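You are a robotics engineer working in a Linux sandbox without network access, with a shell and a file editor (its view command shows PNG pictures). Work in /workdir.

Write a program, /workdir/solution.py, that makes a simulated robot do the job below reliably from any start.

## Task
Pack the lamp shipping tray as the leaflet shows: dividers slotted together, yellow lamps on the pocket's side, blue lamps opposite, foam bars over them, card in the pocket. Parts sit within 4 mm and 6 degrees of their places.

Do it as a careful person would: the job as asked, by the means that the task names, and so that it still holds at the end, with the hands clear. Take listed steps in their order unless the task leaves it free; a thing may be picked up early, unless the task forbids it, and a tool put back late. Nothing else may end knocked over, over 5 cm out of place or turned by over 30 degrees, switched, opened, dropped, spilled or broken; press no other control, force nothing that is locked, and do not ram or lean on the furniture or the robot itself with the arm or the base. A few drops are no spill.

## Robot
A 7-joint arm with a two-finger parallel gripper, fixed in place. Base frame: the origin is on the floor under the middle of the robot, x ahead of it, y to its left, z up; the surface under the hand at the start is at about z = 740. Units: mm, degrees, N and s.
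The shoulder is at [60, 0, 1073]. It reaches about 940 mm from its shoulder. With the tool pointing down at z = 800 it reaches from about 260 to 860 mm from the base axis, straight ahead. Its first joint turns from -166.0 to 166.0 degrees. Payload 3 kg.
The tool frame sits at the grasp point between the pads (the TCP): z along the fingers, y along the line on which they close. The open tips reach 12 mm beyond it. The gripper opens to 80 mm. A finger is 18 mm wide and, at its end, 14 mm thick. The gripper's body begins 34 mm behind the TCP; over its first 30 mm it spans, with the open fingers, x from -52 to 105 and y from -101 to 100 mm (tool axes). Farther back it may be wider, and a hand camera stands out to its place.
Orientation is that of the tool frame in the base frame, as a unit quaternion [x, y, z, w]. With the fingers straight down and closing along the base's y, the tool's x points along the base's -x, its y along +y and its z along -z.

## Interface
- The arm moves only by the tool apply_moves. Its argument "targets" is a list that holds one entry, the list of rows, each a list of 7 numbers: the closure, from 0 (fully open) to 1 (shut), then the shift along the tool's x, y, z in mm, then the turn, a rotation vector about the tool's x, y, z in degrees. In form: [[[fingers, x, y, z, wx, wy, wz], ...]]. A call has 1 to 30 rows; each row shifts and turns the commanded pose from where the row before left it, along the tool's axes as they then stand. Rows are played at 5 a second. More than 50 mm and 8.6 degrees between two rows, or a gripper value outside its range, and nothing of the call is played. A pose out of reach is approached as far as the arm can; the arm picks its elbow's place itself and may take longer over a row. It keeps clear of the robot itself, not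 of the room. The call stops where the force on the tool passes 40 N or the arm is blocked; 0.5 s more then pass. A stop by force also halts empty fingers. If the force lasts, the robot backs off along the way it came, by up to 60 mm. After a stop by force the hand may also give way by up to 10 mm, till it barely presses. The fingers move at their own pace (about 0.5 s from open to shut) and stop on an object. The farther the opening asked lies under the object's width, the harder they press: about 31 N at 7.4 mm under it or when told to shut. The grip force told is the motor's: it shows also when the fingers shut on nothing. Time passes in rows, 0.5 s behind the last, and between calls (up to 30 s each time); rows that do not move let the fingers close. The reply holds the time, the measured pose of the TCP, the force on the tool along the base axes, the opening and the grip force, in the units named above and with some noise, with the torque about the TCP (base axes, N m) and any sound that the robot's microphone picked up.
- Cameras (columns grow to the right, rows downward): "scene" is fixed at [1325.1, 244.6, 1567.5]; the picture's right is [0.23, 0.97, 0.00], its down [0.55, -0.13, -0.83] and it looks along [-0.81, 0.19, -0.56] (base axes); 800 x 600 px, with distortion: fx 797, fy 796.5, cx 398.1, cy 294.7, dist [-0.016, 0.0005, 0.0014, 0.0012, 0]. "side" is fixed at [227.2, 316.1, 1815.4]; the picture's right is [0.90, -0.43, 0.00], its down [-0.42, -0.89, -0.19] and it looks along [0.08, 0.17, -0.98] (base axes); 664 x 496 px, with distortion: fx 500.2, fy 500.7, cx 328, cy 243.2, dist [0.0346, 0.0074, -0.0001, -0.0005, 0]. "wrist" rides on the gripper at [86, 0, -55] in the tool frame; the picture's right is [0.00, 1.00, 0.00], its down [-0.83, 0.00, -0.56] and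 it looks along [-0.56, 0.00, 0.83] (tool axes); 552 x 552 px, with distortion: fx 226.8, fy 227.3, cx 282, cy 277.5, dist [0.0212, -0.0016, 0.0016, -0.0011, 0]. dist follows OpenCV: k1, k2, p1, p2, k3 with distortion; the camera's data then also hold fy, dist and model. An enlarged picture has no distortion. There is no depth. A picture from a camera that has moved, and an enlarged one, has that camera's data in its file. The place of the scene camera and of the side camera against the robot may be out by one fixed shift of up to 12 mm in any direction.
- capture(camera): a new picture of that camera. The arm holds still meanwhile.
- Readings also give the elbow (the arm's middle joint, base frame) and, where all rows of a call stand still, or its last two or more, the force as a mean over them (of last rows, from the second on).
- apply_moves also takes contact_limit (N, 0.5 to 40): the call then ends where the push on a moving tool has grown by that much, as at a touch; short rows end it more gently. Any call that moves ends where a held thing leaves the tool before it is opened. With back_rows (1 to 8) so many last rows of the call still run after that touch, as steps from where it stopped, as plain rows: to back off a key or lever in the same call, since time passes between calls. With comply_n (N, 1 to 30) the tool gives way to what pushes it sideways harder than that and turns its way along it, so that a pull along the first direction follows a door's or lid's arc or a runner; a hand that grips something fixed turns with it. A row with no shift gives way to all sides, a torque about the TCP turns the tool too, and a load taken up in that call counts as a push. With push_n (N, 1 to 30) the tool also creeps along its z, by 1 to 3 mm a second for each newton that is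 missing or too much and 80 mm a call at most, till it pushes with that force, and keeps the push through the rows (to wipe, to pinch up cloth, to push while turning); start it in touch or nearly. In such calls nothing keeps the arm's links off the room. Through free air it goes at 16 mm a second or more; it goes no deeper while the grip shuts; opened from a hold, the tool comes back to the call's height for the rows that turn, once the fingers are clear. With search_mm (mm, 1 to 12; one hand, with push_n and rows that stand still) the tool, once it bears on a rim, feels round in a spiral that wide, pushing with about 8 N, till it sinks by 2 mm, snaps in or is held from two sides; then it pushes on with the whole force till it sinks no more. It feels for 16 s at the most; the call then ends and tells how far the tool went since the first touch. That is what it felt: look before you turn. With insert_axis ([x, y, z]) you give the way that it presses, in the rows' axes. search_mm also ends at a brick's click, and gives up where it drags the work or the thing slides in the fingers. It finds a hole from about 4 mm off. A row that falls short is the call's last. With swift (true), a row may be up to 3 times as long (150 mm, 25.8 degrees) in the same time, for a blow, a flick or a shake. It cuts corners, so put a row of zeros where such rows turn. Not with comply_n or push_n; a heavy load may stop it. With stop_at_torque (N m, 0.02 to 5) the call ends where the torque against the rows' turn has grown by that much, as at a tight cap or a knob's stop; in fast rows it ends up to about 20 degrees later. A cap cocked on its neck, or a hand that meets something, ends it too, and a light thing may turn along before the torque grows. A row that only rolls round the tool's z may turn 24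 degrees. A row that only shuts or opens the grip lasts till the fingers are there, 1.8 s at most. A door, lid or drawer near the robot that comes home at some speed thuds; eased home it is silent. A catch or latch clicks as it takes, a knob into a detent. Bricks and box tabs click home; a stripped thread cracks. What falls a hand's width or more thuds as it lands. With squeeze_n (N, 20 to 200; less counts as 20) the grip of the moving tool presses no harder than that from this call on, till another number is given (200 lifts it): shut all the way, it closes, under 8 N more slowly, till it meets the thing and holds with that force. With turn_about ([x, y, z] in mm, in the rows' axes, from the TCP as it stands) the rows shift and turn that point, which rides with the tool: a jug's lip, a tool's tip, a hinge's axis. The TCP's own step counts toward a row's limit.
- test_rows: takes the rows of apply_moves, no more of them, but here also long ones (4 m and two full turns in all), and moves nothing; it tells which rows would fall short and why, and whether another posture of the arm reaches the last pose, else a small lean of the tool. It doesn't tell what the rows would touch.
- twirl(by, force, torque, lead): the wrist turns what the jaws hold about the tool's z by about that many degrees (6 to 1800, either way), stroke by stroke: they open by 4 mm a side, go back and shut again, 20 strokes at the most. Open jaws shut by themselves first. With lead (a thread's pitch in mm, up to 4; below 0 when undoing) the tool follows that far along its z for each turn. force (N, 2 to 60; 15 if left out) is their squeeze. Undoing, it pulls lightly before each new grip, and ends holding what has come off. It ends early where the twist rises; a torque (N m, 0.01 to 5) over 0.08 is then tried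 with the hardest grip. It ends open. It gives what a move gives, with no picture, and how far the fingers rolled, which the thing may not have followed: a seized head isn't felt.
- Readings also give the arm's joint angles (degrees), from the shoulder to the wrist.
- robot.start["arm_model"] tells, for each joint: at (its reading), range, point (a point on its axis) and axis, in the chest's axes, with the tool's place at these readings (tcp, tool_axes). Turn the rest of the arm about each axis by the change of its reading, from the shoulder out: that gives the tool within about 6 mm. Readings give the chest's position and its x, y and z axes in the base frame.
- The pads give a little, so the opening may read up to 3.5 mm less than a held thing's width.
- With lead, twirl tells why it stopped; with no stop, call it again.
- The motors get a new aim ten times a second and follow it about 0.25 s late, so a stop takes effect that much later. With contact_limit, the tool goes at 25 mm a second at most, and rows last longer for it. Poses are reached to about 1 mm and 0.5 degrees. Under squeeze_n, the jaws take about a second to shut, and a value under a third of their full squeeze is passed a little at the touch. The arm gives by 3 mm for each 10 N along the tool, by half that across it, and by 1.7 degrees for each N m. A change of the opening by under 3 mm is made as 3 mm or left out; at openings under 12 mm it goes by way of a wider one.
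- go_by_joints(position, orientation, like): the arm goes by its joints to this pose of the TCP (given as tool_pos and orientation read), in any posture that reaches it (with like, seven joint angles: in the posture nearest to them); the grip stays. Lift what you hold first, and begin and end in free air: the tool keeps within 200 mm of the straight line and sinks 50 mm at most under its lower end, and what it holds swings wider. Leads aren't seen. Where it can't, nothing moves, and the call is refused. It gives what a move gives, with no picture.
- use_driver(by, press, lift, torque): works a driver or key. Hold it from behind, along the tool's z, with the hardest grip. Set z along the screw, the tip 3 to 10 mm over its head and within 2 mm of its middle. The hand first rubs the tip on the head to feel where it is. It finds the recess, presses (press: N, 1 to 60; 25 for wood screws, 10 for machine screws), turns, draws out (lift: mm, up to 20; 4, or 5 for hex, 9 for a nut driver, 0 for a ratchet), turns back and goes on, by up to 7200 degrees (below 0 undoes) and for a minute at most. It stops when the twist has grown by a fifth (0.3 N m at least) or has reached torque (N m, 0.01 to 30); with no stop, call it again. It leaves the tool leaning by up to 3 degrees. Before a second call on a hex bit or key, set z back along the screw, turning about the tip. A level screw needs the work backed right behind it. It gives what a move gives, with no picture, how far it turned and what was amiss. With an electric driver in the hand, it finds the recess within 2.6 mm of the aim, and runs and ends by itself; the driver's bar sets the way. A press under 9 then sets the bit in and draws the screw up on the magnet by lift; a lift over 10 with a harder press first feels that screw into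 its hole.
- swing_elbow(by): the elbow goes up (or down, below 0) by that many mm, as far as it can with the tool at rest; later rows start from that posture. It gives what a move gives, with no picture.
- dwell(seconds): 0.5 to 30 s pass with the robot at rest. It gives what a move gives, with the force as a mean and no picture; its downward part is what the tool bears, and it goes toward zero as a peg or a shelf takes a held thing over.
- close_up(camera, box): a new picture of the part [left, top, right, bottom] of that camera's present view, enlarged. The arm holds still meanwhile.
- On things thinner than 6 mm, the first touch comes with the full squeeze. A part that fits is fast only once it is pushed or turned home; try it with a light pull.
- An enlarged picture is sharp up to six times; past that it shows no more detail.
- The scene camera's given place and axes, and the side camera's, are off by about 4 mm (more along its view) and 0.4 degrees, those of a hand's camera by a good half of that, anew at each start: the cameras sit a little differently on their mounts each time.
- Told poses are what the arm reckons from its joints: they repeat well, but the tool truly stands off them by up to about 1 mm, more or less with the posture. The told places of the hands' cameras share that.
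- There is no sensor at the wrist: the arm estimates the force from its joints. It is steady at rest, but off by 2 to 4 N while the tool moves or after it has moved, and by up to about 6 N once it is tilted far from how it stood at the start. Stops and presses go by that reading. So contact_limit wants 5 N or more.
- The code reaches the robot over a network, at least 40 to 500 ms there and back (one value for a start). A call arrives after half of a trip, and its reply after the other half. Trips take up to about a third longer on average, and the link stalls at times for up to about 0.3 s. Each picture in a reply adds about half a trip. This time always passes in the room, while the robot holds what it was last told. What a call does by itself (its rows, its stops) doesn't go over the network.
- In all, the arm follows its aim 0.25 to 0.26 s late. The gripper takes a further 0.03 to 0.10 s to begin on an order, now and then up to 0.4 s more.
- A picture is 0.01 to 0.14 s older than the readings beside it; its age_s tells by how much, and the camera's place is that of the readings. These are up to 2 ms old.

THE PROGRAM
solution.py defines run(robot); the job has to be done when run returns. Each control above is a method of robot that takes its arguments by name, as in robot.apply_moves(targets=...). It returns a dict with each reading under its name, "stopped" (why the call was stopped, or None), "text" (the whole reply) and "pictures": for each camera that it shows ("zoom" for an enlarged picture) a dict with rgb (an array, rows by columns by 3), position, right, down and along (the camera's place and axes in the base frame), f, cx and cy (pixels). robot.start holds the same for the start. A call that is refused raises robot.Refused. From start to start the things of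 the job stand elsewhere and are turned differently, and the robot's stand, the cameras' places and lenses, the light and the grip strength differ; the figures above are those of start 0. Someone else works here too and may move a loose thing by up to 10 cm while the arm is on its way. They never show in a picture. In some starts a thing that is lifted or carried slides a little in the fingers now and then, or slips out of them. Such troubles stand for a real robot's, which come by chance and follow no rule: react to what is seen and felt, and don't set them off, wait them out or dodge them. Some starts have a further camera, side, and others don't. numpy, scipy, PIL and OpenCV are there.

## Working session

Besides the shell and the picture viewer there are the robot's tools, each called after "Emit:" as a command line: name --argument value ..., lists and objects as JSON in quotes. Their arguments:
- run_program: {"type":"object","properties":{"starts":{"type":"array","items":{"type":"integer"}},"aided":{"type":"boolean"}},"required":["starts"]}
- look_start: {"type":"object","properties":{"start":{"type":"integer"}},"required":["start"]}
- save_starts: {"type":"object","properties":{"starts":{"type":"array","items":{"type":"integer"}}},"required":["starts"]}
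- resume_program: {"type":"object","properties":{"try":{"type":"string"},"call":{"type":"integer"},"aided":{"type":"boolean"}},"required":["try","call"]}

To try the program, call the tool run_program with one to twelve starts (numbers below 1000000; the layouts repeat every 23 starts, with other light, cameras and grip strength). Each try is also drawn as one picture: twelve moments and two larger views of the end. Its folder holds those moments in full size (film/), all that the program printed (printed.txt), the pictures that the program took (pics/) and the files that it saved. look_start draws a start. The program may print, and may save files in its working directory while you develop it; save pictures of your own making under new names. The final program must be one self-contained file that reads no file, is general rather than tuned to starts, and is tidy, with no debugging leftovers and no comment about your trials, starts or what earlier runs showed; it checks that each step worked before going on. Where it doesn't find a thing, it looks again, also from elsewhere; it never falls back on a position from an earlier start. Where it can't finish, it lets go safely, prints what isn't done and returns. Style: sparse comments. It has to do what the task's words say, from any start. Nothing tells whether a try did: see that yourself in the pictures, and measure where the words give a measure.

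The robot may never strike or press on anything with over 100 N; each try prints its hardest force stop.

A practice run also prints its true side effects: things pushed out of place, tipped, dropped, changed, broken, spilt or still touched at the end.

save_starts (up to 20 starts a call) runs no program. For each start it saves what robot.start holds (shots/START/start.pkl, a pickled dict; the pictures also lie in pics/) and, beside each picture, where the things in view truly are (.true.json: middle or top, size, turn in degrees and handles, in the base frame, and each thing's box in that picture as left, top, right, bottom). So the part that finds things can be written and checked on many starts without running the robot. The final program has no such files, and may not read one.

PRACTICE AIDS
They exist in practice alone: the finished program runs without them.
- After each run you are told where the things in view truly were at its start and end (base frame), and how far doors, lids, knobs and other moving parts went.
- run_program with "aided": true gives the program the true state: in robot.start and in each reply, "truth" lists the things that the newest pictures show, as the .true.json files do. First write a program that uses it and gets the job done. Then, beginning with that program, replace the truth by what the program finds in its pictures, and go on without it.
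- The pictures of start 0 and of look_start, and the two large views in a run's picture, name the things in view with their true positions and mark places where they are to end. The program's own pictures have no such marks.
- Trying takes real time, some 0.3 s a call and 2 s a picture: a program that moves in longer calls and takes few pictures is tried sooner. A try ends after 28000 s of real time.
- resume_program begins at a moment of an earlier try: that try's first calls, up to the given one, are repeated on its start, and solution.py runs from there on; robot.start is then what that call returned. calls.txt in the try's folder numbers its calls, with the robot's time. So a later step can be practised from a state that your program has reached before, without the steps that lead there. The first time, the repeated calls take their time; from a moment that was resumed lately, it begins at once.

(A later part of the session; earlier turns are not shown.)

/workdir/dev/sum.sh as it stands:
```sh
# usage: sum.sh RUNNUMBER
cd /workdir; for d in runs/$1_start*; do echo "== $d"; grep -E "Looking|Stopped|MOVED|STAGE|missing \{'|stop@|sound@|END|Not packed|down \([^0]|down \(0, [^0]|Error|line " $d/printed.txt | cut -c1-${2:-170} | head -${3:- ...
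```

```bash
cd /workdir; sh dev/sum.sh 047 200 60; grep -v -E "^       " runs/047_start139/printed.txt | grep -v -E "stock (blue|yellow|foam|card)" | cut -c1-230 | head -190
```

```text
== runs/047_start137
   stop@141: stopped in row 4: the held thing left the tool; the commanded pose is  [ 0.  -2.3  1.5]
Looking again: stopped in row 4: the held thing left the tool; the commanded pose is now the measured one
foam bar STAGE cost 72 G [-54.   7.   6.] [-0. -0. 90.] from [ -42. -133.    9. -177.    0.] to [ 100. -220.    9.  180.    0.] [call 380 p68 t632 real 444 cpu 126 462MB]
END [call 442 p77 t736 real 493 cpu 130 462MB]
== runs/047_start138
foam bar STAGE cost 28 G [0. 0. 6.] [-0. -0. 90.] from [  20. -137.    9.  179.    0.] to [ 100. -220.    9.  180.    0.] [call 331 p59 t536 real 365 cpu 84 360MB]
END [call 400 p68 t641 real 416 cpu 89 360MB]
== runs/047_start139
long divider STAGE cost 183 G [-99.6   7.5   0. ] [  -0. -127. -127.] from [360. -43.   2.  92.  90.] to [ 480. -258.    2.   25.   90.] [call 43 p12 t61 real 113 cpu 50 401MB]
Looking again: something is in the way of the hand
short divider STAGE cost 69 G [-19.   0.  22.] [-0.  0.  0.] from [278. -50.  31. -90.   0.] to [ 480. -240.   25.   -0.    0.] [call 91 p21 t151 real 184 cpu 88 489MB]
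long divider STAGE cost 154 G [-90.8   7.5   0. ] [  -0. -127. -127.] from [360. -44.   2.  93.  90.] to [ 340. -258.    2.  -25.   90.] [call 113 p24 t218 real 212 cpu 91 489MB]
   stop@172: stopped in row 7: the held thing left the tool; the commanded pose is  [-1.6  0.1  0.7]
   sound@172: ['heard: thud']
Looking again: stopped in row 7: the held thing left the tool; the commanded pose is now the measured one
  missing {'short divider': 1} front -274.5 [call 207 p39 t369 real 308 cpu 124 657MB]
Looking again: no short divider within reach
short divider STAGE cost 150 G [53.2  7.5  0. ] [-90.   0.   0.] from [-27.  -1.  83. -90.  90.] to [ 180. -258.    2.   45.   90.] [call 328 p62 t579 real 435 cpu 179 737MB]
short divider STAGE cost 122 G [-39.9   7.4  -0. ] [-90.  -0.  -0.] from [-27.  -2.  82. -87.  91.] to [-240. -258.    2.  -45.   90.] [call 336 p64 t618 real 447 cpu 182 737MB]
short divider STAGE cost 132 G [39.9  7.3  0.1] [  -0. -127. -128.] from [-26.  -9.  88.  90.  88.] to [ 180. -258.    2.   45.   90.] [call 344 p66 t631 real 454 cpu 186 737MB]
Looking again: the fingers missed the short divider
  missing {'short divider': 1} front -274.5 [call 392 p75 t694 real 505 cpu 214 737MB]
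Looking again: no short divider within reach
short divider STAGE cost 151 G [62.1  7.5  0. ] [-90.   0.   0.] from [-26.  -1.  83. -90.  90.] to [ 180. -258.    2.   45.   90.] [call 474 p92 t834 real 604 cpu 267 807MB]
short divider STAGE cost 144 G [-35.5   6.3  -0.3] [-93.  -0.  -0.] from [-26.  -1.  80. -87.  99.] to [-240. -258.    2.  -45.   90.] [call 482 p94 t874 real 617 cpu 270 807MB]
short divider STAGE cost 124 G [-35.5   6.4  -0.3] [-93.  -0.  -0.] from [-24.  -8.  86. -87.  99.] to [-240. -258.    2.  -45.   90.] [call 484 p95 t878 real 621 cpu 273 807MB]
short divider STAGE SLIDE cost 121 G [-0.1 15.3 -7. ] [-62.  62.  74.] from [-23.  -1.  82. -90.  94.] to [ -22. -191.   82.  -90.   94.] [call 492 p97 t891 real 693 cpu 341 807MB]
short divider STAGE cost 132 G [66.5  6.7 -0.2] [  -0. -129. -125.] from [-27.  -1.  83.  88.  96.] to [ 180. -258.    2.   45.   90.] [call 500 p99 t933 real 706 cpu 344 807MB]
foam bar STAGE cost 69 G [-54.   7.   6.] [-0. -0. 90.] from [   0. -131.    9. -180.    0.] to [260. 100.   9. 180.   0.] [call 502 p100 t940 real 747 cpu 384 807MB]
yellow lamp STAGE cost 1 G [ 0.  0. 32.] [-0.  0.  0.] from [-172.  134.   57.  -90.    0.] to [-200.  130.   57.  -90.    0.] [call 524 p103 t1009 real 812 cpu 427 807MB]
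Looking again: no short divider within reach
  missing {'short divider': 1} front -274.5 [call 579 p114 t1144 real 918 cpu 492 807MB]
Looking again: no short divider within reach
Not packed: 1 x short divider, 4 x blue lamp, 4 x yellow lamp, 2 x foam bar, 1 x card
END [call 633 p126 t1258 real 978 cpu 519 831MB]
== runs/047_start140
foam bar STAGE cost 100 G [0. 0. 6.] [-0. -0. 90.] from [  39. -138.    9. -177.    0.] to [ 200. -179.    9.  180.    0.] [call 331 p59 t594 real 387 cpu 84 354MB]
   down (-2.5, 0) aim 1 height 39.6 [ 1.  -1.2  2.5] 31.0
   down (2.5, 0) aim 1 height 39.8 [ 1.3 -1.6  0.3] 43.4
   down (-5, 0) aim 1 height 8.5 [ 0.4 -2.2  2.1] 46.5
END [call 414 p68 t729 real 454 cpu 88 354MB]
leaflet [138. 161.   0.  14.   0.] e0.59 c0.68
leaflet [-700.  203.    0.   -1.    0.] e0.68 c0.74
leaflet [755. 173.   0.  -1.   0.] e0.73 c0.73
calibrated 5 [452.1 424.4 740.  -45.    0. ] [ 0.5 -4.7  1.9 -0.1 -0.1 -0. ] 0.23822211707128896
stand [245. -50.   0.  -0.   0.] e0.54 c0.41
rack [-235.  -50.    0.    0.    0.] e0.73 c0.29
  stock long divider [360. -43.   2.  92.  90.] 
  stock short divider [278. -50.  31.  90.   0.] 
  stock short divider [245. -51.  31.  90.   0.] 
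  stock short divider [212. -50.  31.  90.   0.] 
  missing {} front -274.5 [call 43 p12 t61 real 111 cpu 49 401MB]
long divider STAGE cost 183 G [-99.6   7.5   0. ] [  -0. -127. -127.] from [360. -43.   2.  92.  90.] to [ 480. -258.    2.   25.   90.] [call 43 p12 t61 real 113 cpu 50 401MB]
   look e0.59 c0.68 shift [ 0.1  0.  -0.1] 
   look e0.67 c0.59 shift [-0.5  0.8 -0.3] 
   held up [ -0.8  -0.6 -17.8  -0.1   0.8] [ 364.9 -142.8   27.7  -87.4  179.3] [-0.8  1.2 -0.6] [-0.14, -0.25, 0.17]
Looking again: something is in the way of the hand
[call 55 p14 t110 real 128 cpu 52 401MB]
  stock long divider [360. -44.   2.  93.  90.] 
  stock short divider [278. -50.  31.  90.   0.] 
  stock short divider [245. -50.  31.  90.   0.] 
  stock short divider [212. -50.  31.  90.   0.] 
  missing {} front -274.5 [call 91 p21 t151 real 180 cpu 84 489MB]
short divider STAGE cost 69 G [-19.   0.  22.] [-0.  0.  0.] from [278. -50.  31. -90.   0.] to [ 480. -240.   25.   -0.    0.] [call 91 p21 t151 real 184 cpu 88 489MB]
   look e0.66 c0.38 shift [-0.1  0.2  0. ] 
   look e0.61 c0.36 shift [-0.1  0.   0. ] 
   gripped 3.1 45.1 off [-1.  -0.4 -0.5]  [ 28.  35.  -8. 114.   9.  31. -31.]
   in hand 
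   rests e0.68 c0.38 [-1.3  0.3  0.  -0.3  0. ]  true 
long divider STAGE cost 154 G [-90.8   7.5   0. ] [  -0. -127. -127.] from [360. -44.   2.  93.  90.] to [ 340. -258.    2.  -25.   90.] [call 113 p24 t218 real 212 cpu 91 489MB]
   look e0.59 c0.69 shift [ 0.3  0.  -0. ] 
   look e0.69 c0.53 shift [-0.6  1.1 -0.4] 
   gripped 48.8 36.1 off [ 0.4  0.2 -2.3] touched [ 19.  36. -10. 122.  16.  23. -51.]
   in hand 
   rests e0.72 c0.80 [-0.9  1.2  0.1  0.2  0.1]  true 
long divider packs cost 88 G [-40.   0.  22.] [ -0. -24.   0.] from [ 339. -258.    3.  155.   90.] to [  0.   0.  59. 180.   0.] [call 135 p27 t262 real 231 cpu 92 489MB]
   look e0.51 c0.17 shift [ 0.2 -0.5  0. ] 
   look e0.52 c0.31 shift [-0.1 -0.1 -0. ] 
   gripped 3.3 44.8 off [-0.5  0.4  0.3]  [ 104.  -61. -144.  134.   83.   58.  -95.]
   in hand 
   down (0, 0) aim -3 height 0.8 [ 0.5 -0.1  2.8] 3.3
   seated e0.61 c0.37 [ 0.6 -0.4  0.  -0.5  0. ]
   rests e0.61 c0.37 [ 0.6 -0.4  0.  -0.5  0. ]  true 
short divider packs cost 23 G [19.  0. 22.] [-0.  0.  0.] from [ 479. -239.   25.  180.    0.] to [-54.   0.  59. -90.   0.] [call 159 p30 t307 real 252 cpu 93 489MB]
   look e0.45 c0.38 shift [-0.1  0.2  0. ] 
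   look e0.48 c0.38 shift [-0.2  0.3  0. ] 
   gripped 3.1 45.1 off [ 0.4 -0.2 -0.4]  [ 11.  31. -16. 125.  19.  26.  25.]
   stop@172: stopped in row 7: the held thing left the tool; the commanded pose is  [-1.6  0.1  0.7]
   sound@172: ['heard: thud']
Looking again: stopped in row 7: the held thing left the tool; the commanded pose is now the measured one
[call 172 p32 t328 real 260 cpu 94 489MB]
  stock short divider [245. -51.  31.  90.   0.] 
  stock short divider [212. -50.  31.  90.   0.] 
  missing {'short divider': 1} front -274.5 [call 207 p39 t369 real 308 cpu 124 657MB]
  stock short divider [245. -51.  31.  90.   0.] 
  stock short divider [212. -50.  31.  90.   0.] 
  stock short divider [-616.   50.   25.   -2.    0.] 
  missing {} front -274.5 [call 255 p49 t449 real 359 cpu 150 737MB]
short divider packs cost 42 G [19.  0. 22.] [-0.  0.  0.] from [245. -51.  31. -90.   0.] to [-54.   0.  59. -90.   0.] [call 255 p49 t449 real 360 cpu 150 737MB]
   look e0.60 c0.38 shift [0.6 0.3 0. ] 
   look e0.60 c0.33 shift [ 0.3 -0.1  0. ] 
   gripped 3.1 44.7 off [-0.3 -0.3 -0.3]  [ 35.  30. -12. 125.  14.  26. -33.]
   in hand 
   down (0, 0) aim -3 height -0.1 [-1.   1.5  1.8] 3.1
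   seated e0.52 c0.38 [ 0.2 -0.5  0.  -0.3  0. ]
   rests e0.52 c0.38 [ 0.2 -0.5  0.  -0.3  0. ]  true 
short divider packs cost 68 G [-44.   0.  22.] [-0.  0.  0.] from [212. -50.  31. -90.   0.] to [  0.   0.  59. -90.   0.] [call 275 p52 t510 real 379 cpu 151 737MB]
   look e0.63 c0.38 shift [-0.1  0.3  0. ] 
   look e0.65 c0.33 shift [2.1 0.  0. ] 
   gripped 3.1 45.2 off [-0.1 -0.2 -0.5]  [ 36.  35.  -9. 114.  10.  31. -25.]
   in hand 
   down (0, 0) aim -3 height 0.1 [-1.4  0.2  2.1] 3.1
   seated e0.58 c0.38 [ 1.  -0.5  0.  -0.1  0. ]
   rests e0.58 c0.38 [ 1.  -0.5  0.  -0.1  0. ]  true 
Looking again: no short divider within reach
[call 297 p55 t545 real 395 cpu 152 737MB]
  stock short divider [-27.  -1.  83. -90.  90.] 
  missing {} front -274.5 [call 328 p62 t579 real 432 cpu 177 737MB]
short divider STAGE cost 150 G [53.2  7.5  0. ] [-90.   0.   0.] from [-27.  -1.  83. -90.  90.] to [ 180. -258.    2.   45.   90.] [call 328 p62 t579 real 435 cpu 179 737MB]
   look e0.47 c0.09 shift [ 0.2 -0.   0.1] 
   look e0.39 c0.21 shift [ 0.5 -0.6 -0.1] 
short divider STAGE cost 122 G [-39.9   7.4  -0. ] [-90.  -0.  -0.] from [-27.  -2.  82. -87.  91.] to [-240. -258.    2.  -45.   90.] [call 336 p64 t618 real 447 cpu 182 737MB]
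   look e0.38 c0.29 shift [ 2.3  2.9 -3.4] 
   look e0.47 c0.27 shift [3.2 4.8 2.2] 
short divider STAGE cost 132 G [39.9  7.3  0.1] [  -0. -127. -128.] from [-26.  -9.  88.  90.  88.] to [ 180. -258.    2.   45.   90.] [call 344 p66 t631 real 454 cpu 186 737MB]
   look e0.47 c0.26 shift [5.9 0.4 1.2] 
   look e0.46 c0.40 shift [ 0.3  0.  -0.8] 
   gripped 53.5 44.8 off [-0.1 -0.2  0.4]  [ 64.  30. -14. 116.  12.  35.  -3.]
Looking again: the fingers missed the short divider
[call 358 p68 t657 real 463 cpu 186 737MB]
  missing {'short divider': 1} front -274.5 [call 392 p75 t694 real 505 cpu 214 737MB]
  stock short divider [-617.   49.   30.   -2.    7.] 
  missing {} front -274.5 [call 441 p85 t772 real 556 cpu 238 807MB]
Looking again: no short divider within reach
[call 441 p85 t772 real 556 cpu 238 807MB]
  stock short divider [-26.  -1.  83. -90.  90.] 
  missing {} front -274.5 [call 474 p92 t834 real 602 cpu 264 807MB]
short divider STAGE cost 151 G [62.1  7.5  0. ] [-90.   0.   0.] from [-26.  -1.  83. -90.  90.] to [ 180. -258.    2.   45.   90.] [call 474 p92 t834 real 604 cpu 267 807MB]
   look e0.39 c0.02 shift [-0.  -1.4 -0.5] 
   look e0.49 c0.17 shift [-0.1 -1.5 -0. ] 
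short divider STAGE cost 144 G [-35.5   6.3  -0.3] [-93.  -0.  -0.] from [-26.  -1.  80. -87.  99.] to [-240. -258.    2.  -45.   90.] [call 482 p94 t874 real 617 cpu 270 807MB]
   look e0.42 c0.37 shift [ 5.9  6.6 -2.4] 
short divider STAGE cost 124 G [-35.5   6.4  -0.3] [-93.  -0.  -0.] from [-24.  -8.  86. -87.  99.] to [-240. -258.    2.  -45.   90.] [call 484 p95 t878 real 621 cpu 273 807MB]
   look e0.46 c0.23 shift [-3.  -0.4 -0. ] 
   look e0.40 c0.20 shift [-3.3 -4.7 -1.2] 
short divider STAGE SLIDE cost 121 G [-0.1 15.3 -7. ] [-62.  62.  74.] from [-23.  -1.  82. -90.  94.] to [ -22. -191.   82.  -90.   94.] [call 492 p97 t891 real 693 cpu 341 807MB]
   look e0.56 c0.33 shift [0.6 1.2 4.2] 
   look e0.50 c0.19 shift [-0.1  0.   0.2] 
short divider STAGE cost 132 G [66.5  6.7 -0.2] [  -0. -129. -125.] from [-27.  -1.  83.  88.  96.] to [ 180. -258.    2.   45.   90.] [call 500 p99 t933 real 706 cpu 344 807MB]
   look e0.40 c0.15 shift [ 0.7  6.3 -2.6] 
foam bar STAGE cost 69 G [-54.   7.   6.] [-0. -0. 90.] from [   0. -131.    9. -180.    0.] to [260. 100.   9. 180.   0.] [call 502 p100 t940 real 747 cpu 384 807MB]
   look e0.74 c0.81 shift [-0.1  0.2  0. ] 
   look e0.68 c0.64 shift [-0.2 -0.1  0. ] 
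   gripped 12.9 20.5 off [ 1.2 -0.3 -0.4]  [ 55.  25. -10. 145.  22.  11. -20.]
   in hand 
   rests e0.73 c0.81 [-1.5 -0.1  0.  -1.1  0. ]  true 
yellow lamp STAGE cost 1 G [ 0.  0. 32.] [-0.  0.  0.] from [-172.  134.   57.  -90.    0.] to [-200.  130.   57.  -90.    0.] [call 524 p103 t1009 real 812 cpu 427 807MB]
   look e0.71 c0.46 shift [-0.2  0.1  0. ] 
   look e0.72 c0.48 shift [-0.2  0.2  0. ] 
   gripped 30.9 44.9 off [ 0.2 -0.2 -1.1]  [ 72.  52. -15.  77.  15.  53.   8.]
   in hand e0.31 -> 0.43 [-4.2  0.  -1.7  0.   1. ] was  now 
   rests e0.67 c0.51 [ -1.6  -0.7   0.  135.    0. ]  true 
Looking again: no short divider within reach
[call 543 p107 t1074 real 870 cpu 464 807MB]
  missing {'short divider': 1} front -274.5 [call 579 p114 t1144 real 918 cpu 492 807MB]
  stock short divider [-578.   47.   33.   -0.    6.] 
  missing {} front -274.5 [call 627 p124 t1222 real 967 cpu 517 831MB]
short divider packs cost 102 G [-30.   0.  22.] [ -0. -36.   0.] from [-578.   47.   33.  180.    6.] to [ 54.  -0.  59. -90.   0.] [call 627 p124 t1222 real 968 cpu 517 831MB]
   look e0.44 c0.38 shift [-2.2  2.2 -5.9] 
short divider packs cost 121 G [-19.   0.  22.] [ -0. -36.   0.] from [-580.   50.   28.  180.    6.] to [ 54.  -0.  59. -90.   0.] [call 629 p125 t1252 real 975 cpu 518 831MB]
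   look e0.57 c0.30 shift [-3.2  4.1 -4.2] 
Looking again: no short divider within reach
[call 631 p126 t1254 real 977 cpu 519 831MB]
Not packed: 1 x short divider, 4 x blue lamp, 4 x yellow lamp, 2 x foam bar, 1 x card
END [call 633 p126 t1258 real 978 cpu 519 831MB]
```

View /workdir/runs/047_start139/film.png

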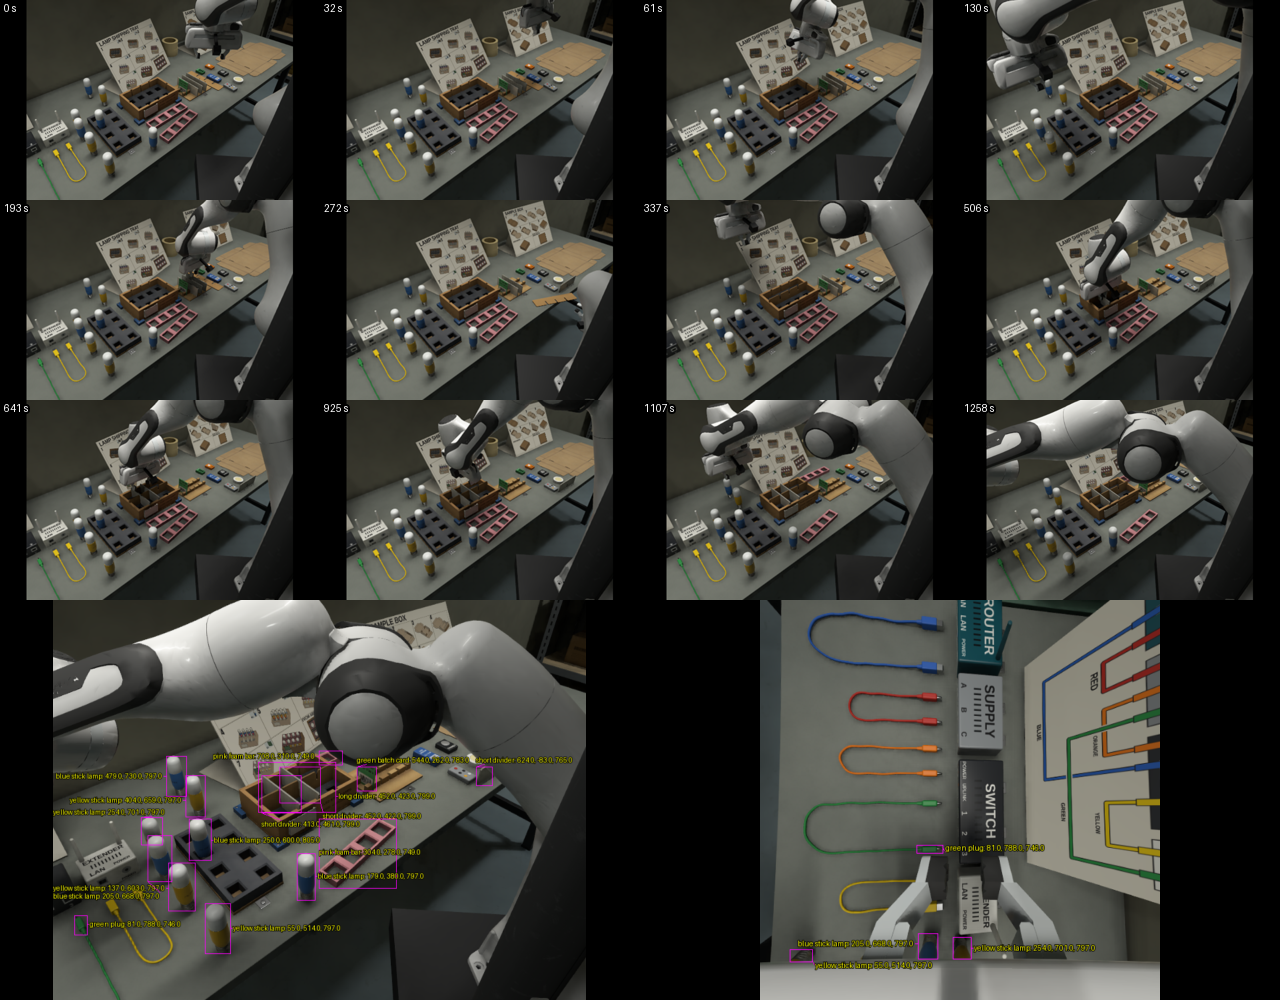

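```bash
cd /workdir && cat src/f_find.py; sed -n 108,150p src/g_job.py
```

```text
# ---------------------------------------------------------------- finding things

def grid_poses(frame, points, turns):
    """Every one of the turns at every one of the points, both given in the frame."""
    poses = np.tile(turns, (len(points), 1, 1))
    poses[:, :3, 3] += np.repeat(points, len(turns), axis=0)
    return frame @ poses


def yaws(step, full=180):
    return np.array([turn(Z, a) for a in np.arange(0, full, step)])


def coloured(views, colour, frame, points, share=.55):
    """The points that have the colour in most of the views that show them."""
    seen, hits = 0, 0
    for view in views:
        v, u, inside = view.locate(view.project(put(frame, points)))
        seen, hits = seen + inside, hits + inside * view.colours[v, u, COLOURS.index(colour)]
    return points[(hits > share * seen) & (seen >= min(2, len(views)))]


def ranking(score, poses):
    scores = [score(poses[k:k + 1000]) for k in range(0, len(poses), 1000)]
    return np.argsort(-np.concatenate([[], *scores]))


def best_guesses(kind, views, poses, count, spacing=12., slack=2.5):
    """The poses that look most like the thing, no two of them much alike."""
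    shape = SHAPES[kind]

    def score(part):
        outline = edge_score([shape.sketch] * len(views), views, part, slack)
        return outline + .6 * colour_score(shape, views, part)

    poses = poses[ranking(score, poses)]
    kept = []
    while len(poses) and len(kept) < count:
        kept.append(poses[0])
        x, _, z = np.einsum('nij,ij->jn', poses[:, :3, :3], poses[0][:3, :3])
        alike = z > .95 if kind in LAMPS else np.minimum(abs(x), abs(z)) > .95
        poses = poses[~alike | (np.linalg.norm(poses[:, :3, 3] - poses[0][:3, 3], axis=1) > spacing)]
    return kept


def on_bench(s, degrees):
    return (s, s, 0, 0, 0, degrees)


def find_fixture(kind, views, frame, points, turns, step, count=4):
    fits = [fit(kind, views, T, on_bench(step, 3), slacks=(6, 3, 1.5))
            for T in best_guesses(kind, views, grid_poses(frame, points, turns), count, 3 * step, .6 * step)]
    return max(fits, key=lambda f: f.score, default=None)


def find_tray(view, top):
    """The tray in one far picture, with its -y side towards the robot."""
    points = lattice(np.arange(-600, 1000, 10), np.arange(-950, 950, 10), [top])
    points = points[abs(np.linalg.norm(points[:, :2] - SHOULDER[:2], axis=1) - 600) < 280]
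    view.camera.learn_grey([view], points)
    wood = coloured([view], 'wood', np.eye(4), points + RIM * Z)
    points = points[cKDTree(wood[:, :2]).query(points[:, :2])[0] < 80] if len(wood) else points[:0]
    found = find_fixture('tray', [view], np.eye(4), points, yaws(9), 10, 8)
    if found and found.T[:3, 1] @ (found.T[:3, 3] - SHOULDER) < 0:
        found.T = found.T @ turn(Z, 180)
    return found


BENCH_AREA = ((-660, 600), (-290, 280))


def area_points(step, heights=(0,)):
    return lattice(*[np.arange(*limits, step) for limits in BENCH_AREA], heights)


def frames_along(x, rolls):
    """Turns whose x lies along the direction, rolled about it by each angle from z up."""
    y = unit(np.cross(Z, x) + 1e-6 * Y)
    return np.array([pose(R=np.transpose([x, y, np.cross(x, y)])) @ turn(X, a) for a in rolls])


def resting_guesses(kind, views, bench):
    """Poses in which the part stands or lies level where its colour is seen."""
    colour, (_, thick, height) = SHAPES[kind].colour, SIZE[kind]

    def spread(z, step, turns, at=0, share=.45):
        return grid_poses(bench.T, coloured(views, colour, bench.T, area_points(step, [z + at]), share) - at * Z, turns)

    if kind in LAMPS:
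        holes = grid_poses(bench.rack, np.insert(RACK_HOLES, 2, 8 + height / 2, axis=1), np.eye(4)[None])
        cells = [place for row in LAMPS for place in bench.places(row)]
        return np.concatenate([holes, cells, spread(height / 2, 5, np.eye(4)[None], -18, .2)])
    if kind == 'foam bar':
        on_lamps = [place @ shift(x) for place in bench.places(kind) for x in GROOVES]
        return np.concatenate([on_lamps, spread(height / 2, 6, yaws(4), 6)])
    slots = grid_poses(bench.stand, lattice(STAND_SLOTS, span(-15, 15, 5), [6 + height / 2]), turn(Z, 90)[None])
    slots = np.concatenate([slots, bench.places(kind)])
    if colour == 'grey':
        return slots
    flat = yaws(3, 360) @ turn(X, 90) @ shift(z=-16 * (kind == 'card'))
    return np.concatenate([slots, spread(height / 2, 5, yaws(3)), spread(thick + 1, 6, flat)])


def tumbled_lamps(kind, views, frame):
    seeds = coloured(views, SHAPES[kind].colour, frame, area_points(7, np.arange(10, 130, 9)), .4)
    axes = [turn(Z, a) @ turn(Y, tilt) @ shift(z=8) for tilt in (1, 22, 45, 68, 90, 112, 135, 160)
            for a in np.arange(0, 360, 22 / np.sin(np.radians(tilt)))]
    return grid_poses(frame, seeds, np.array(axes))


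def straight_edges(views, frame):
    """Straight edges above the bench that several views agree on, as pairs of end points."""
    found = []
    for (a, A), (b, B) in itertools.permutations([(view, view.segments()) for view in views], 2):
        normals, along = unit(np.cross(B[:, 0], B[:, 1])), B[:, 1] - B[:, 0]
        slope = np.einsum('iek,jk->ije', A, normals)
        ends = a.eye + A[:, None] * ((normals @ (b.eye - a.eye))[:, None] / (slope + 1e-9))[..., None]
        place = np.einsum('ijek,jk->ije', unit(ends - b.eye) - B[:, :1], along / np.sum(along ** 2, axis=1)[:, None])
        shared = np.minimum(place.max(axis=2), 1) - np.maximum(place.min(axis=2), 0)
        found.append(ends[(shared > .6 * np.ptp(place, axis=2)) & (abs(slope).min(axis=2) > .06)])
    ends = np.concatenate(found)
    q, length = put(inv(frame), ends), np.linalg.norm(ends[:, 1] - ends[:, 0], axis=1)
    low, high = np.transpose([*BENCH_AREA, (-4, 150)])
    ends = ends[((q > low) & (q < high)).all(axis=(1, 2)) & (length > 32) & (length < 235)]
    poses = np.tile(np.eye(4), (len(ends), 1, 1))
    poses[:, :3, 3], poses[:, :3, 0] = ends[:, 0], (ends[:, 1] - ends[:, 0]) / 50
    ruler = np.array(line((0, 0, 0), (50, 0, 0), step=5))
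    kept = np.zeros((0, 2, 3))
    for pair in ends[ranking(lambda part: edge_score([ruler] * len(views), views, part, 1.), poses)[:3000]]:
        if len(kept) < 300 and all(abs(kept - p).max(axis=(1, 2)).min(initial=99) > 6 for p in (pair, pair[::-1])):
            kept = np.concatenate([kept, [pair]])
    return kept


def tumbled_boards(kind, edges):
    """Poses in which one of the part's long edges lies on one of these."""
    length, thick, height = SIZE[kind]
    poses = [np.zeros((0, 4, 4))]
    for a, b in edges:
        for long, wide, rest in ((length, height, np.eye(4)), (height, length, turn(Y, 90)))[:1 + (kind == 'card')]:
            spare = long - np.linalg.norm(b - a)
            if -8 < spare < .7 * long:
                middles = (a + b) / 2 + span(-spare / 2, spare / 2, 8)[:, None] * unit(b - a)
                offset = shift(0, thick / 2 if kind == 'foam bar' else 0, -wide / 2) @ rest
                poses.append(grid_poses(np.eye(4), middles, frames_along(unit(b - a), range(0, 360, 10)) @ offset))
    return np.concatenate(poses)


def levelled(kind, T, bench):
    """The pose near T in which the part rests level on whatever is under it, or None."""
    if kind in LAMPS:
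        T = shift(*T[:3, 3]) @ turn(Z, heading(T[:3, 2])) @ turn(Y, angle(T[:3, 2], Z))
    k = np.argmax(abs(T[2, :3]))
    up = T[:3, k] * np.sign(T[2, k])
    holders = [(bench.tray, np.add(TRAY_OUTER, 6), PLACES[kind][0][2] - SIZE[kind][2] / 2),
               (bench.rack, RACK_HALF, 8 if k == 2 and kind in LAMPS else 34), (bench.stand, STAND_HALF, 6)]
    floor = next((z for F, half, z in holders if all(abs(put(inv(F), T[:3, 3])[:2]) < half)), 0)
    sink = T[2, 3] - SIZE[kind][k] / 2 - bench.top - floor
    if angle(up, Z) > 6 or abs(sink) > (9 if kind in LAMPS else 6.5):
        return None
    return raised(swung(T, up, Z), -sink)


def best_views(kind, views, T, count=4):
    """The views that show a part near T from closest by and least hidden."""
    def worth(view):
        shown = view.locate(view.project(put(T, corners(SIZE[kind]))))[2].mean()
        if kind in LAMPS:
            shown *= np.clip(colour_score(SHAPES[kind], [view], T[None])[0], .05, .5)
        return -shown / np.linalg.norm(view.eye - T[:3, 3])
    return sorted(views, key=worth)[:count]


def refine(kind, views, T, bench, doubt=3.):
    """Fits a part near T: as resting level, unless some other pose is clearly better."""
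    def level_fit(T):
        T = levelled(kind, T, bench)
        return None if T is None else fit(kind, views, T, on_bench(doubt, 2 * (kind not in LAMPS or T[2, 2] < .5)))

    best = level_fit(T)
    if not best or best.edges < .42 or (kind in PLATES and best.T[2, 2] < .5):
        free = fit(kind, views, best.T if best else T, (doubt, doubt, doubt) + (7 if kind in LAMPS else 4,) * 3)
        best = best or level_fit(free.T)
        free.score -= .1 if kind in LAMPS or abs(free.T[2, 1]) < .8 else .04
        if not best or free.score > best.score:
            best = free
    if kind not in LAMPS and best.T[2, 2] < .95:
        flipped = judge(kind, views, best.T @ turn(X, 180))
        likelier = flipped.edges + .5 * flipped.colour > best.edges + .5 * best.colour
        if flipped.T[2, 2] > 0 if kind == 'foam bar' else likelier:
            best.T = flipped.T
    return best


def claimed(kind, T, bench, but=None):
    """Whether a known part of the same shape takes up this pose."""
    half = np.add(SIZE[kind], 4) / 2
    return any((abs(put(inv(T) @ t.T, .6 * SKINS[kind])) < half).all(axis=1).mean() > .25
               for t in bench.things if t is not but and SIZE[t.kind] == SIZE[kind])


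def candidates(kind, views, bench, guesses):
    """The guesses that hold up in a fit, best first, each with the views that it was fitted in."""
    fits, solids = [], cKDTree(np.vstack(bench.solids()))

    def borne(T):
        points = put(T, SKINS[kind])
        height, level = points[:, 2].min() - bench.top, abs(T[2, :3]).max() > .97
        propped = solids.query(points)[0].min() < 15
        return height > (-13 if kind in LAMPS else -7) and ((height < 12 and level) or propped)

    for T in guesses:
        near = best_views(kind, views, T)
        f = refine(kind, near, T, bench)
        dbg('      ', kind, rel(bench.T, f.T).round(), 'e%.2f c%.2f' % (f.edges, f.colour))  #D
        if f.edges > .3 and f.colour > .2 and borne(f.T):
            fits.append((f, near))
    return sorted(fits, key=lambda pair: -pair[0].score)


def find_front(views, frame):
    """The y of the bench's front edge."""
    edge = np.array(line((-400, 0, 0), (400, 0, 0), step=10))
    ys = np.arange(-420, -180, .5)
    return ys[np.argmax(edge_score([edge] * len(views), views, np.array([frame @ shift(y=y) for y in ys]), .5))]


def map_clutter(views, bench):
    """Points that unknown things may take up: those through which no view sees the bare bench."""
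    heights = np.arange(0, 121, 8)
    points = area_points(6, heights)
    bare, other, solids = 0, 0, bench.solids() + bench.sheets
    for view in views:
        light = blur(view.logs(.07)[..., 1], 1.)
        plain = ((view.colours[..., COLOURS.index('grey')] > .5) & (light > -.6) & (light < .3)
                 & (blur(np.linalg.norm(view.thin_edges, axis=2), 1.5) < .06))
        known = grown(np.any([view.outline(solid) for solid in solids], axis=0), 7)
        v, u, seen = view.locate(view.project(put(bench.T, points)))
        bare, other = bare + (seen & (plain & ~known)[v, u]), other + (seen & ~(plain | known)[v, u])
    taken = ((bare == 0) & (other > 1) & (points[:, 1] > bench.front + 6))
    taken = np.cumprod(taken.reshape(len(np.arange(*BENCH_AREA[0], 6)), -1, len(heights)), axis=2) > 0
    taken[..., 1:] = binary_opening(taken[..., 1:], np.ones((3, 3, 1)))
    points = put(bench.T, points[taken.ravel()] * [1, 1, .6] + 4 * Z)
    return points[cKDTree(np.vstack(solids)[:, :2]).query(points[:, :2])[0] > 9]
        return found.T

    def measure_tray(self, wide):
        """Looks at the tray from all sides, which also tells how the hand camera sits."""
        B, views = self.bench.T, []
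        for azimuth, lean in TRAY_VIEWS:
            azimuth += heading(B[:3, 0])
            sight = (fingers_down(azimuth, lean) @ turn(Y, -20))[:3, 2]
            T = self.camera.tool_pose(put(B, (0, 0, RIM)) - 230 * sight, azimuth, lean)
            if np.isfinite(Room(self.bench).price(T, 0)):
                self.travel(T)
                tag('cal')  #D
                views.append(self.camera.take(put(B, corners((250, 175, 0)) + (0, 0, RIM))))
        T, misfit = calibrate(wide + views, B)
        dbg('calibrated', len(views), rel(true_T(), T), self.camera.mount, misfit)  #D
        if len(views) < 3 or misfit > 1.2:
            raise Trouble('the tray could not be measured')
        return T, max((T, T @ turn(Z, 180)), key=lambda F: judge('pocket', views, F, .7).score)

    def explore(self):
        if self.bench:
            self.lookouts, self.aside = {}, RANDOM.uniform(-60, 60)
        self.bench = bench = Bench(self.sight_tray())
        views = self.overview()
        self.camera.learn_grey(views, put(bench.T, lattice(span(-400, 400, 10), span(-250, 130, 10), [0])))
        bench.T = bench.tray = fit('tray', views, bench.T, on_bench(10, 1.5), slacks=(8, 4, 1.5)).T
        bench.sheets = self.leaflets(views)
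        bench.T, bench.tray = self.measure_tray(views)
        bench.front = find_front(views, bench.T)
        bench.stand, bench.rack = self.holder('stand', views), self.holder('rack', views)
        bench.fixtures = [put(bench.stand, box_points((-84.5, -70, 0), (84.5, 70, 6))),
                          put(bench.stand, box_points((-82, -26, 0), (82, 26, 30))),
                          put(bench.rack, box_points((-58, -118, 0), (58, 118, 34)))]
        self.take_stock(views)
        self.first_views = views

    def missing(self, kind):
        return len(PLACES[kind]) - sum(thing.kind == kind for thing in self.bench.things)

    def unexplained(self, kind, views):
        bench = self.bench
        known = [(SHAPES[t.kind].colour, t.points()) for t in bench.things if t.kind == kind]
        known += [('wood', put(bench.tray, corners((240, 156, RIM)) + RIM / 2 * Z)),
```

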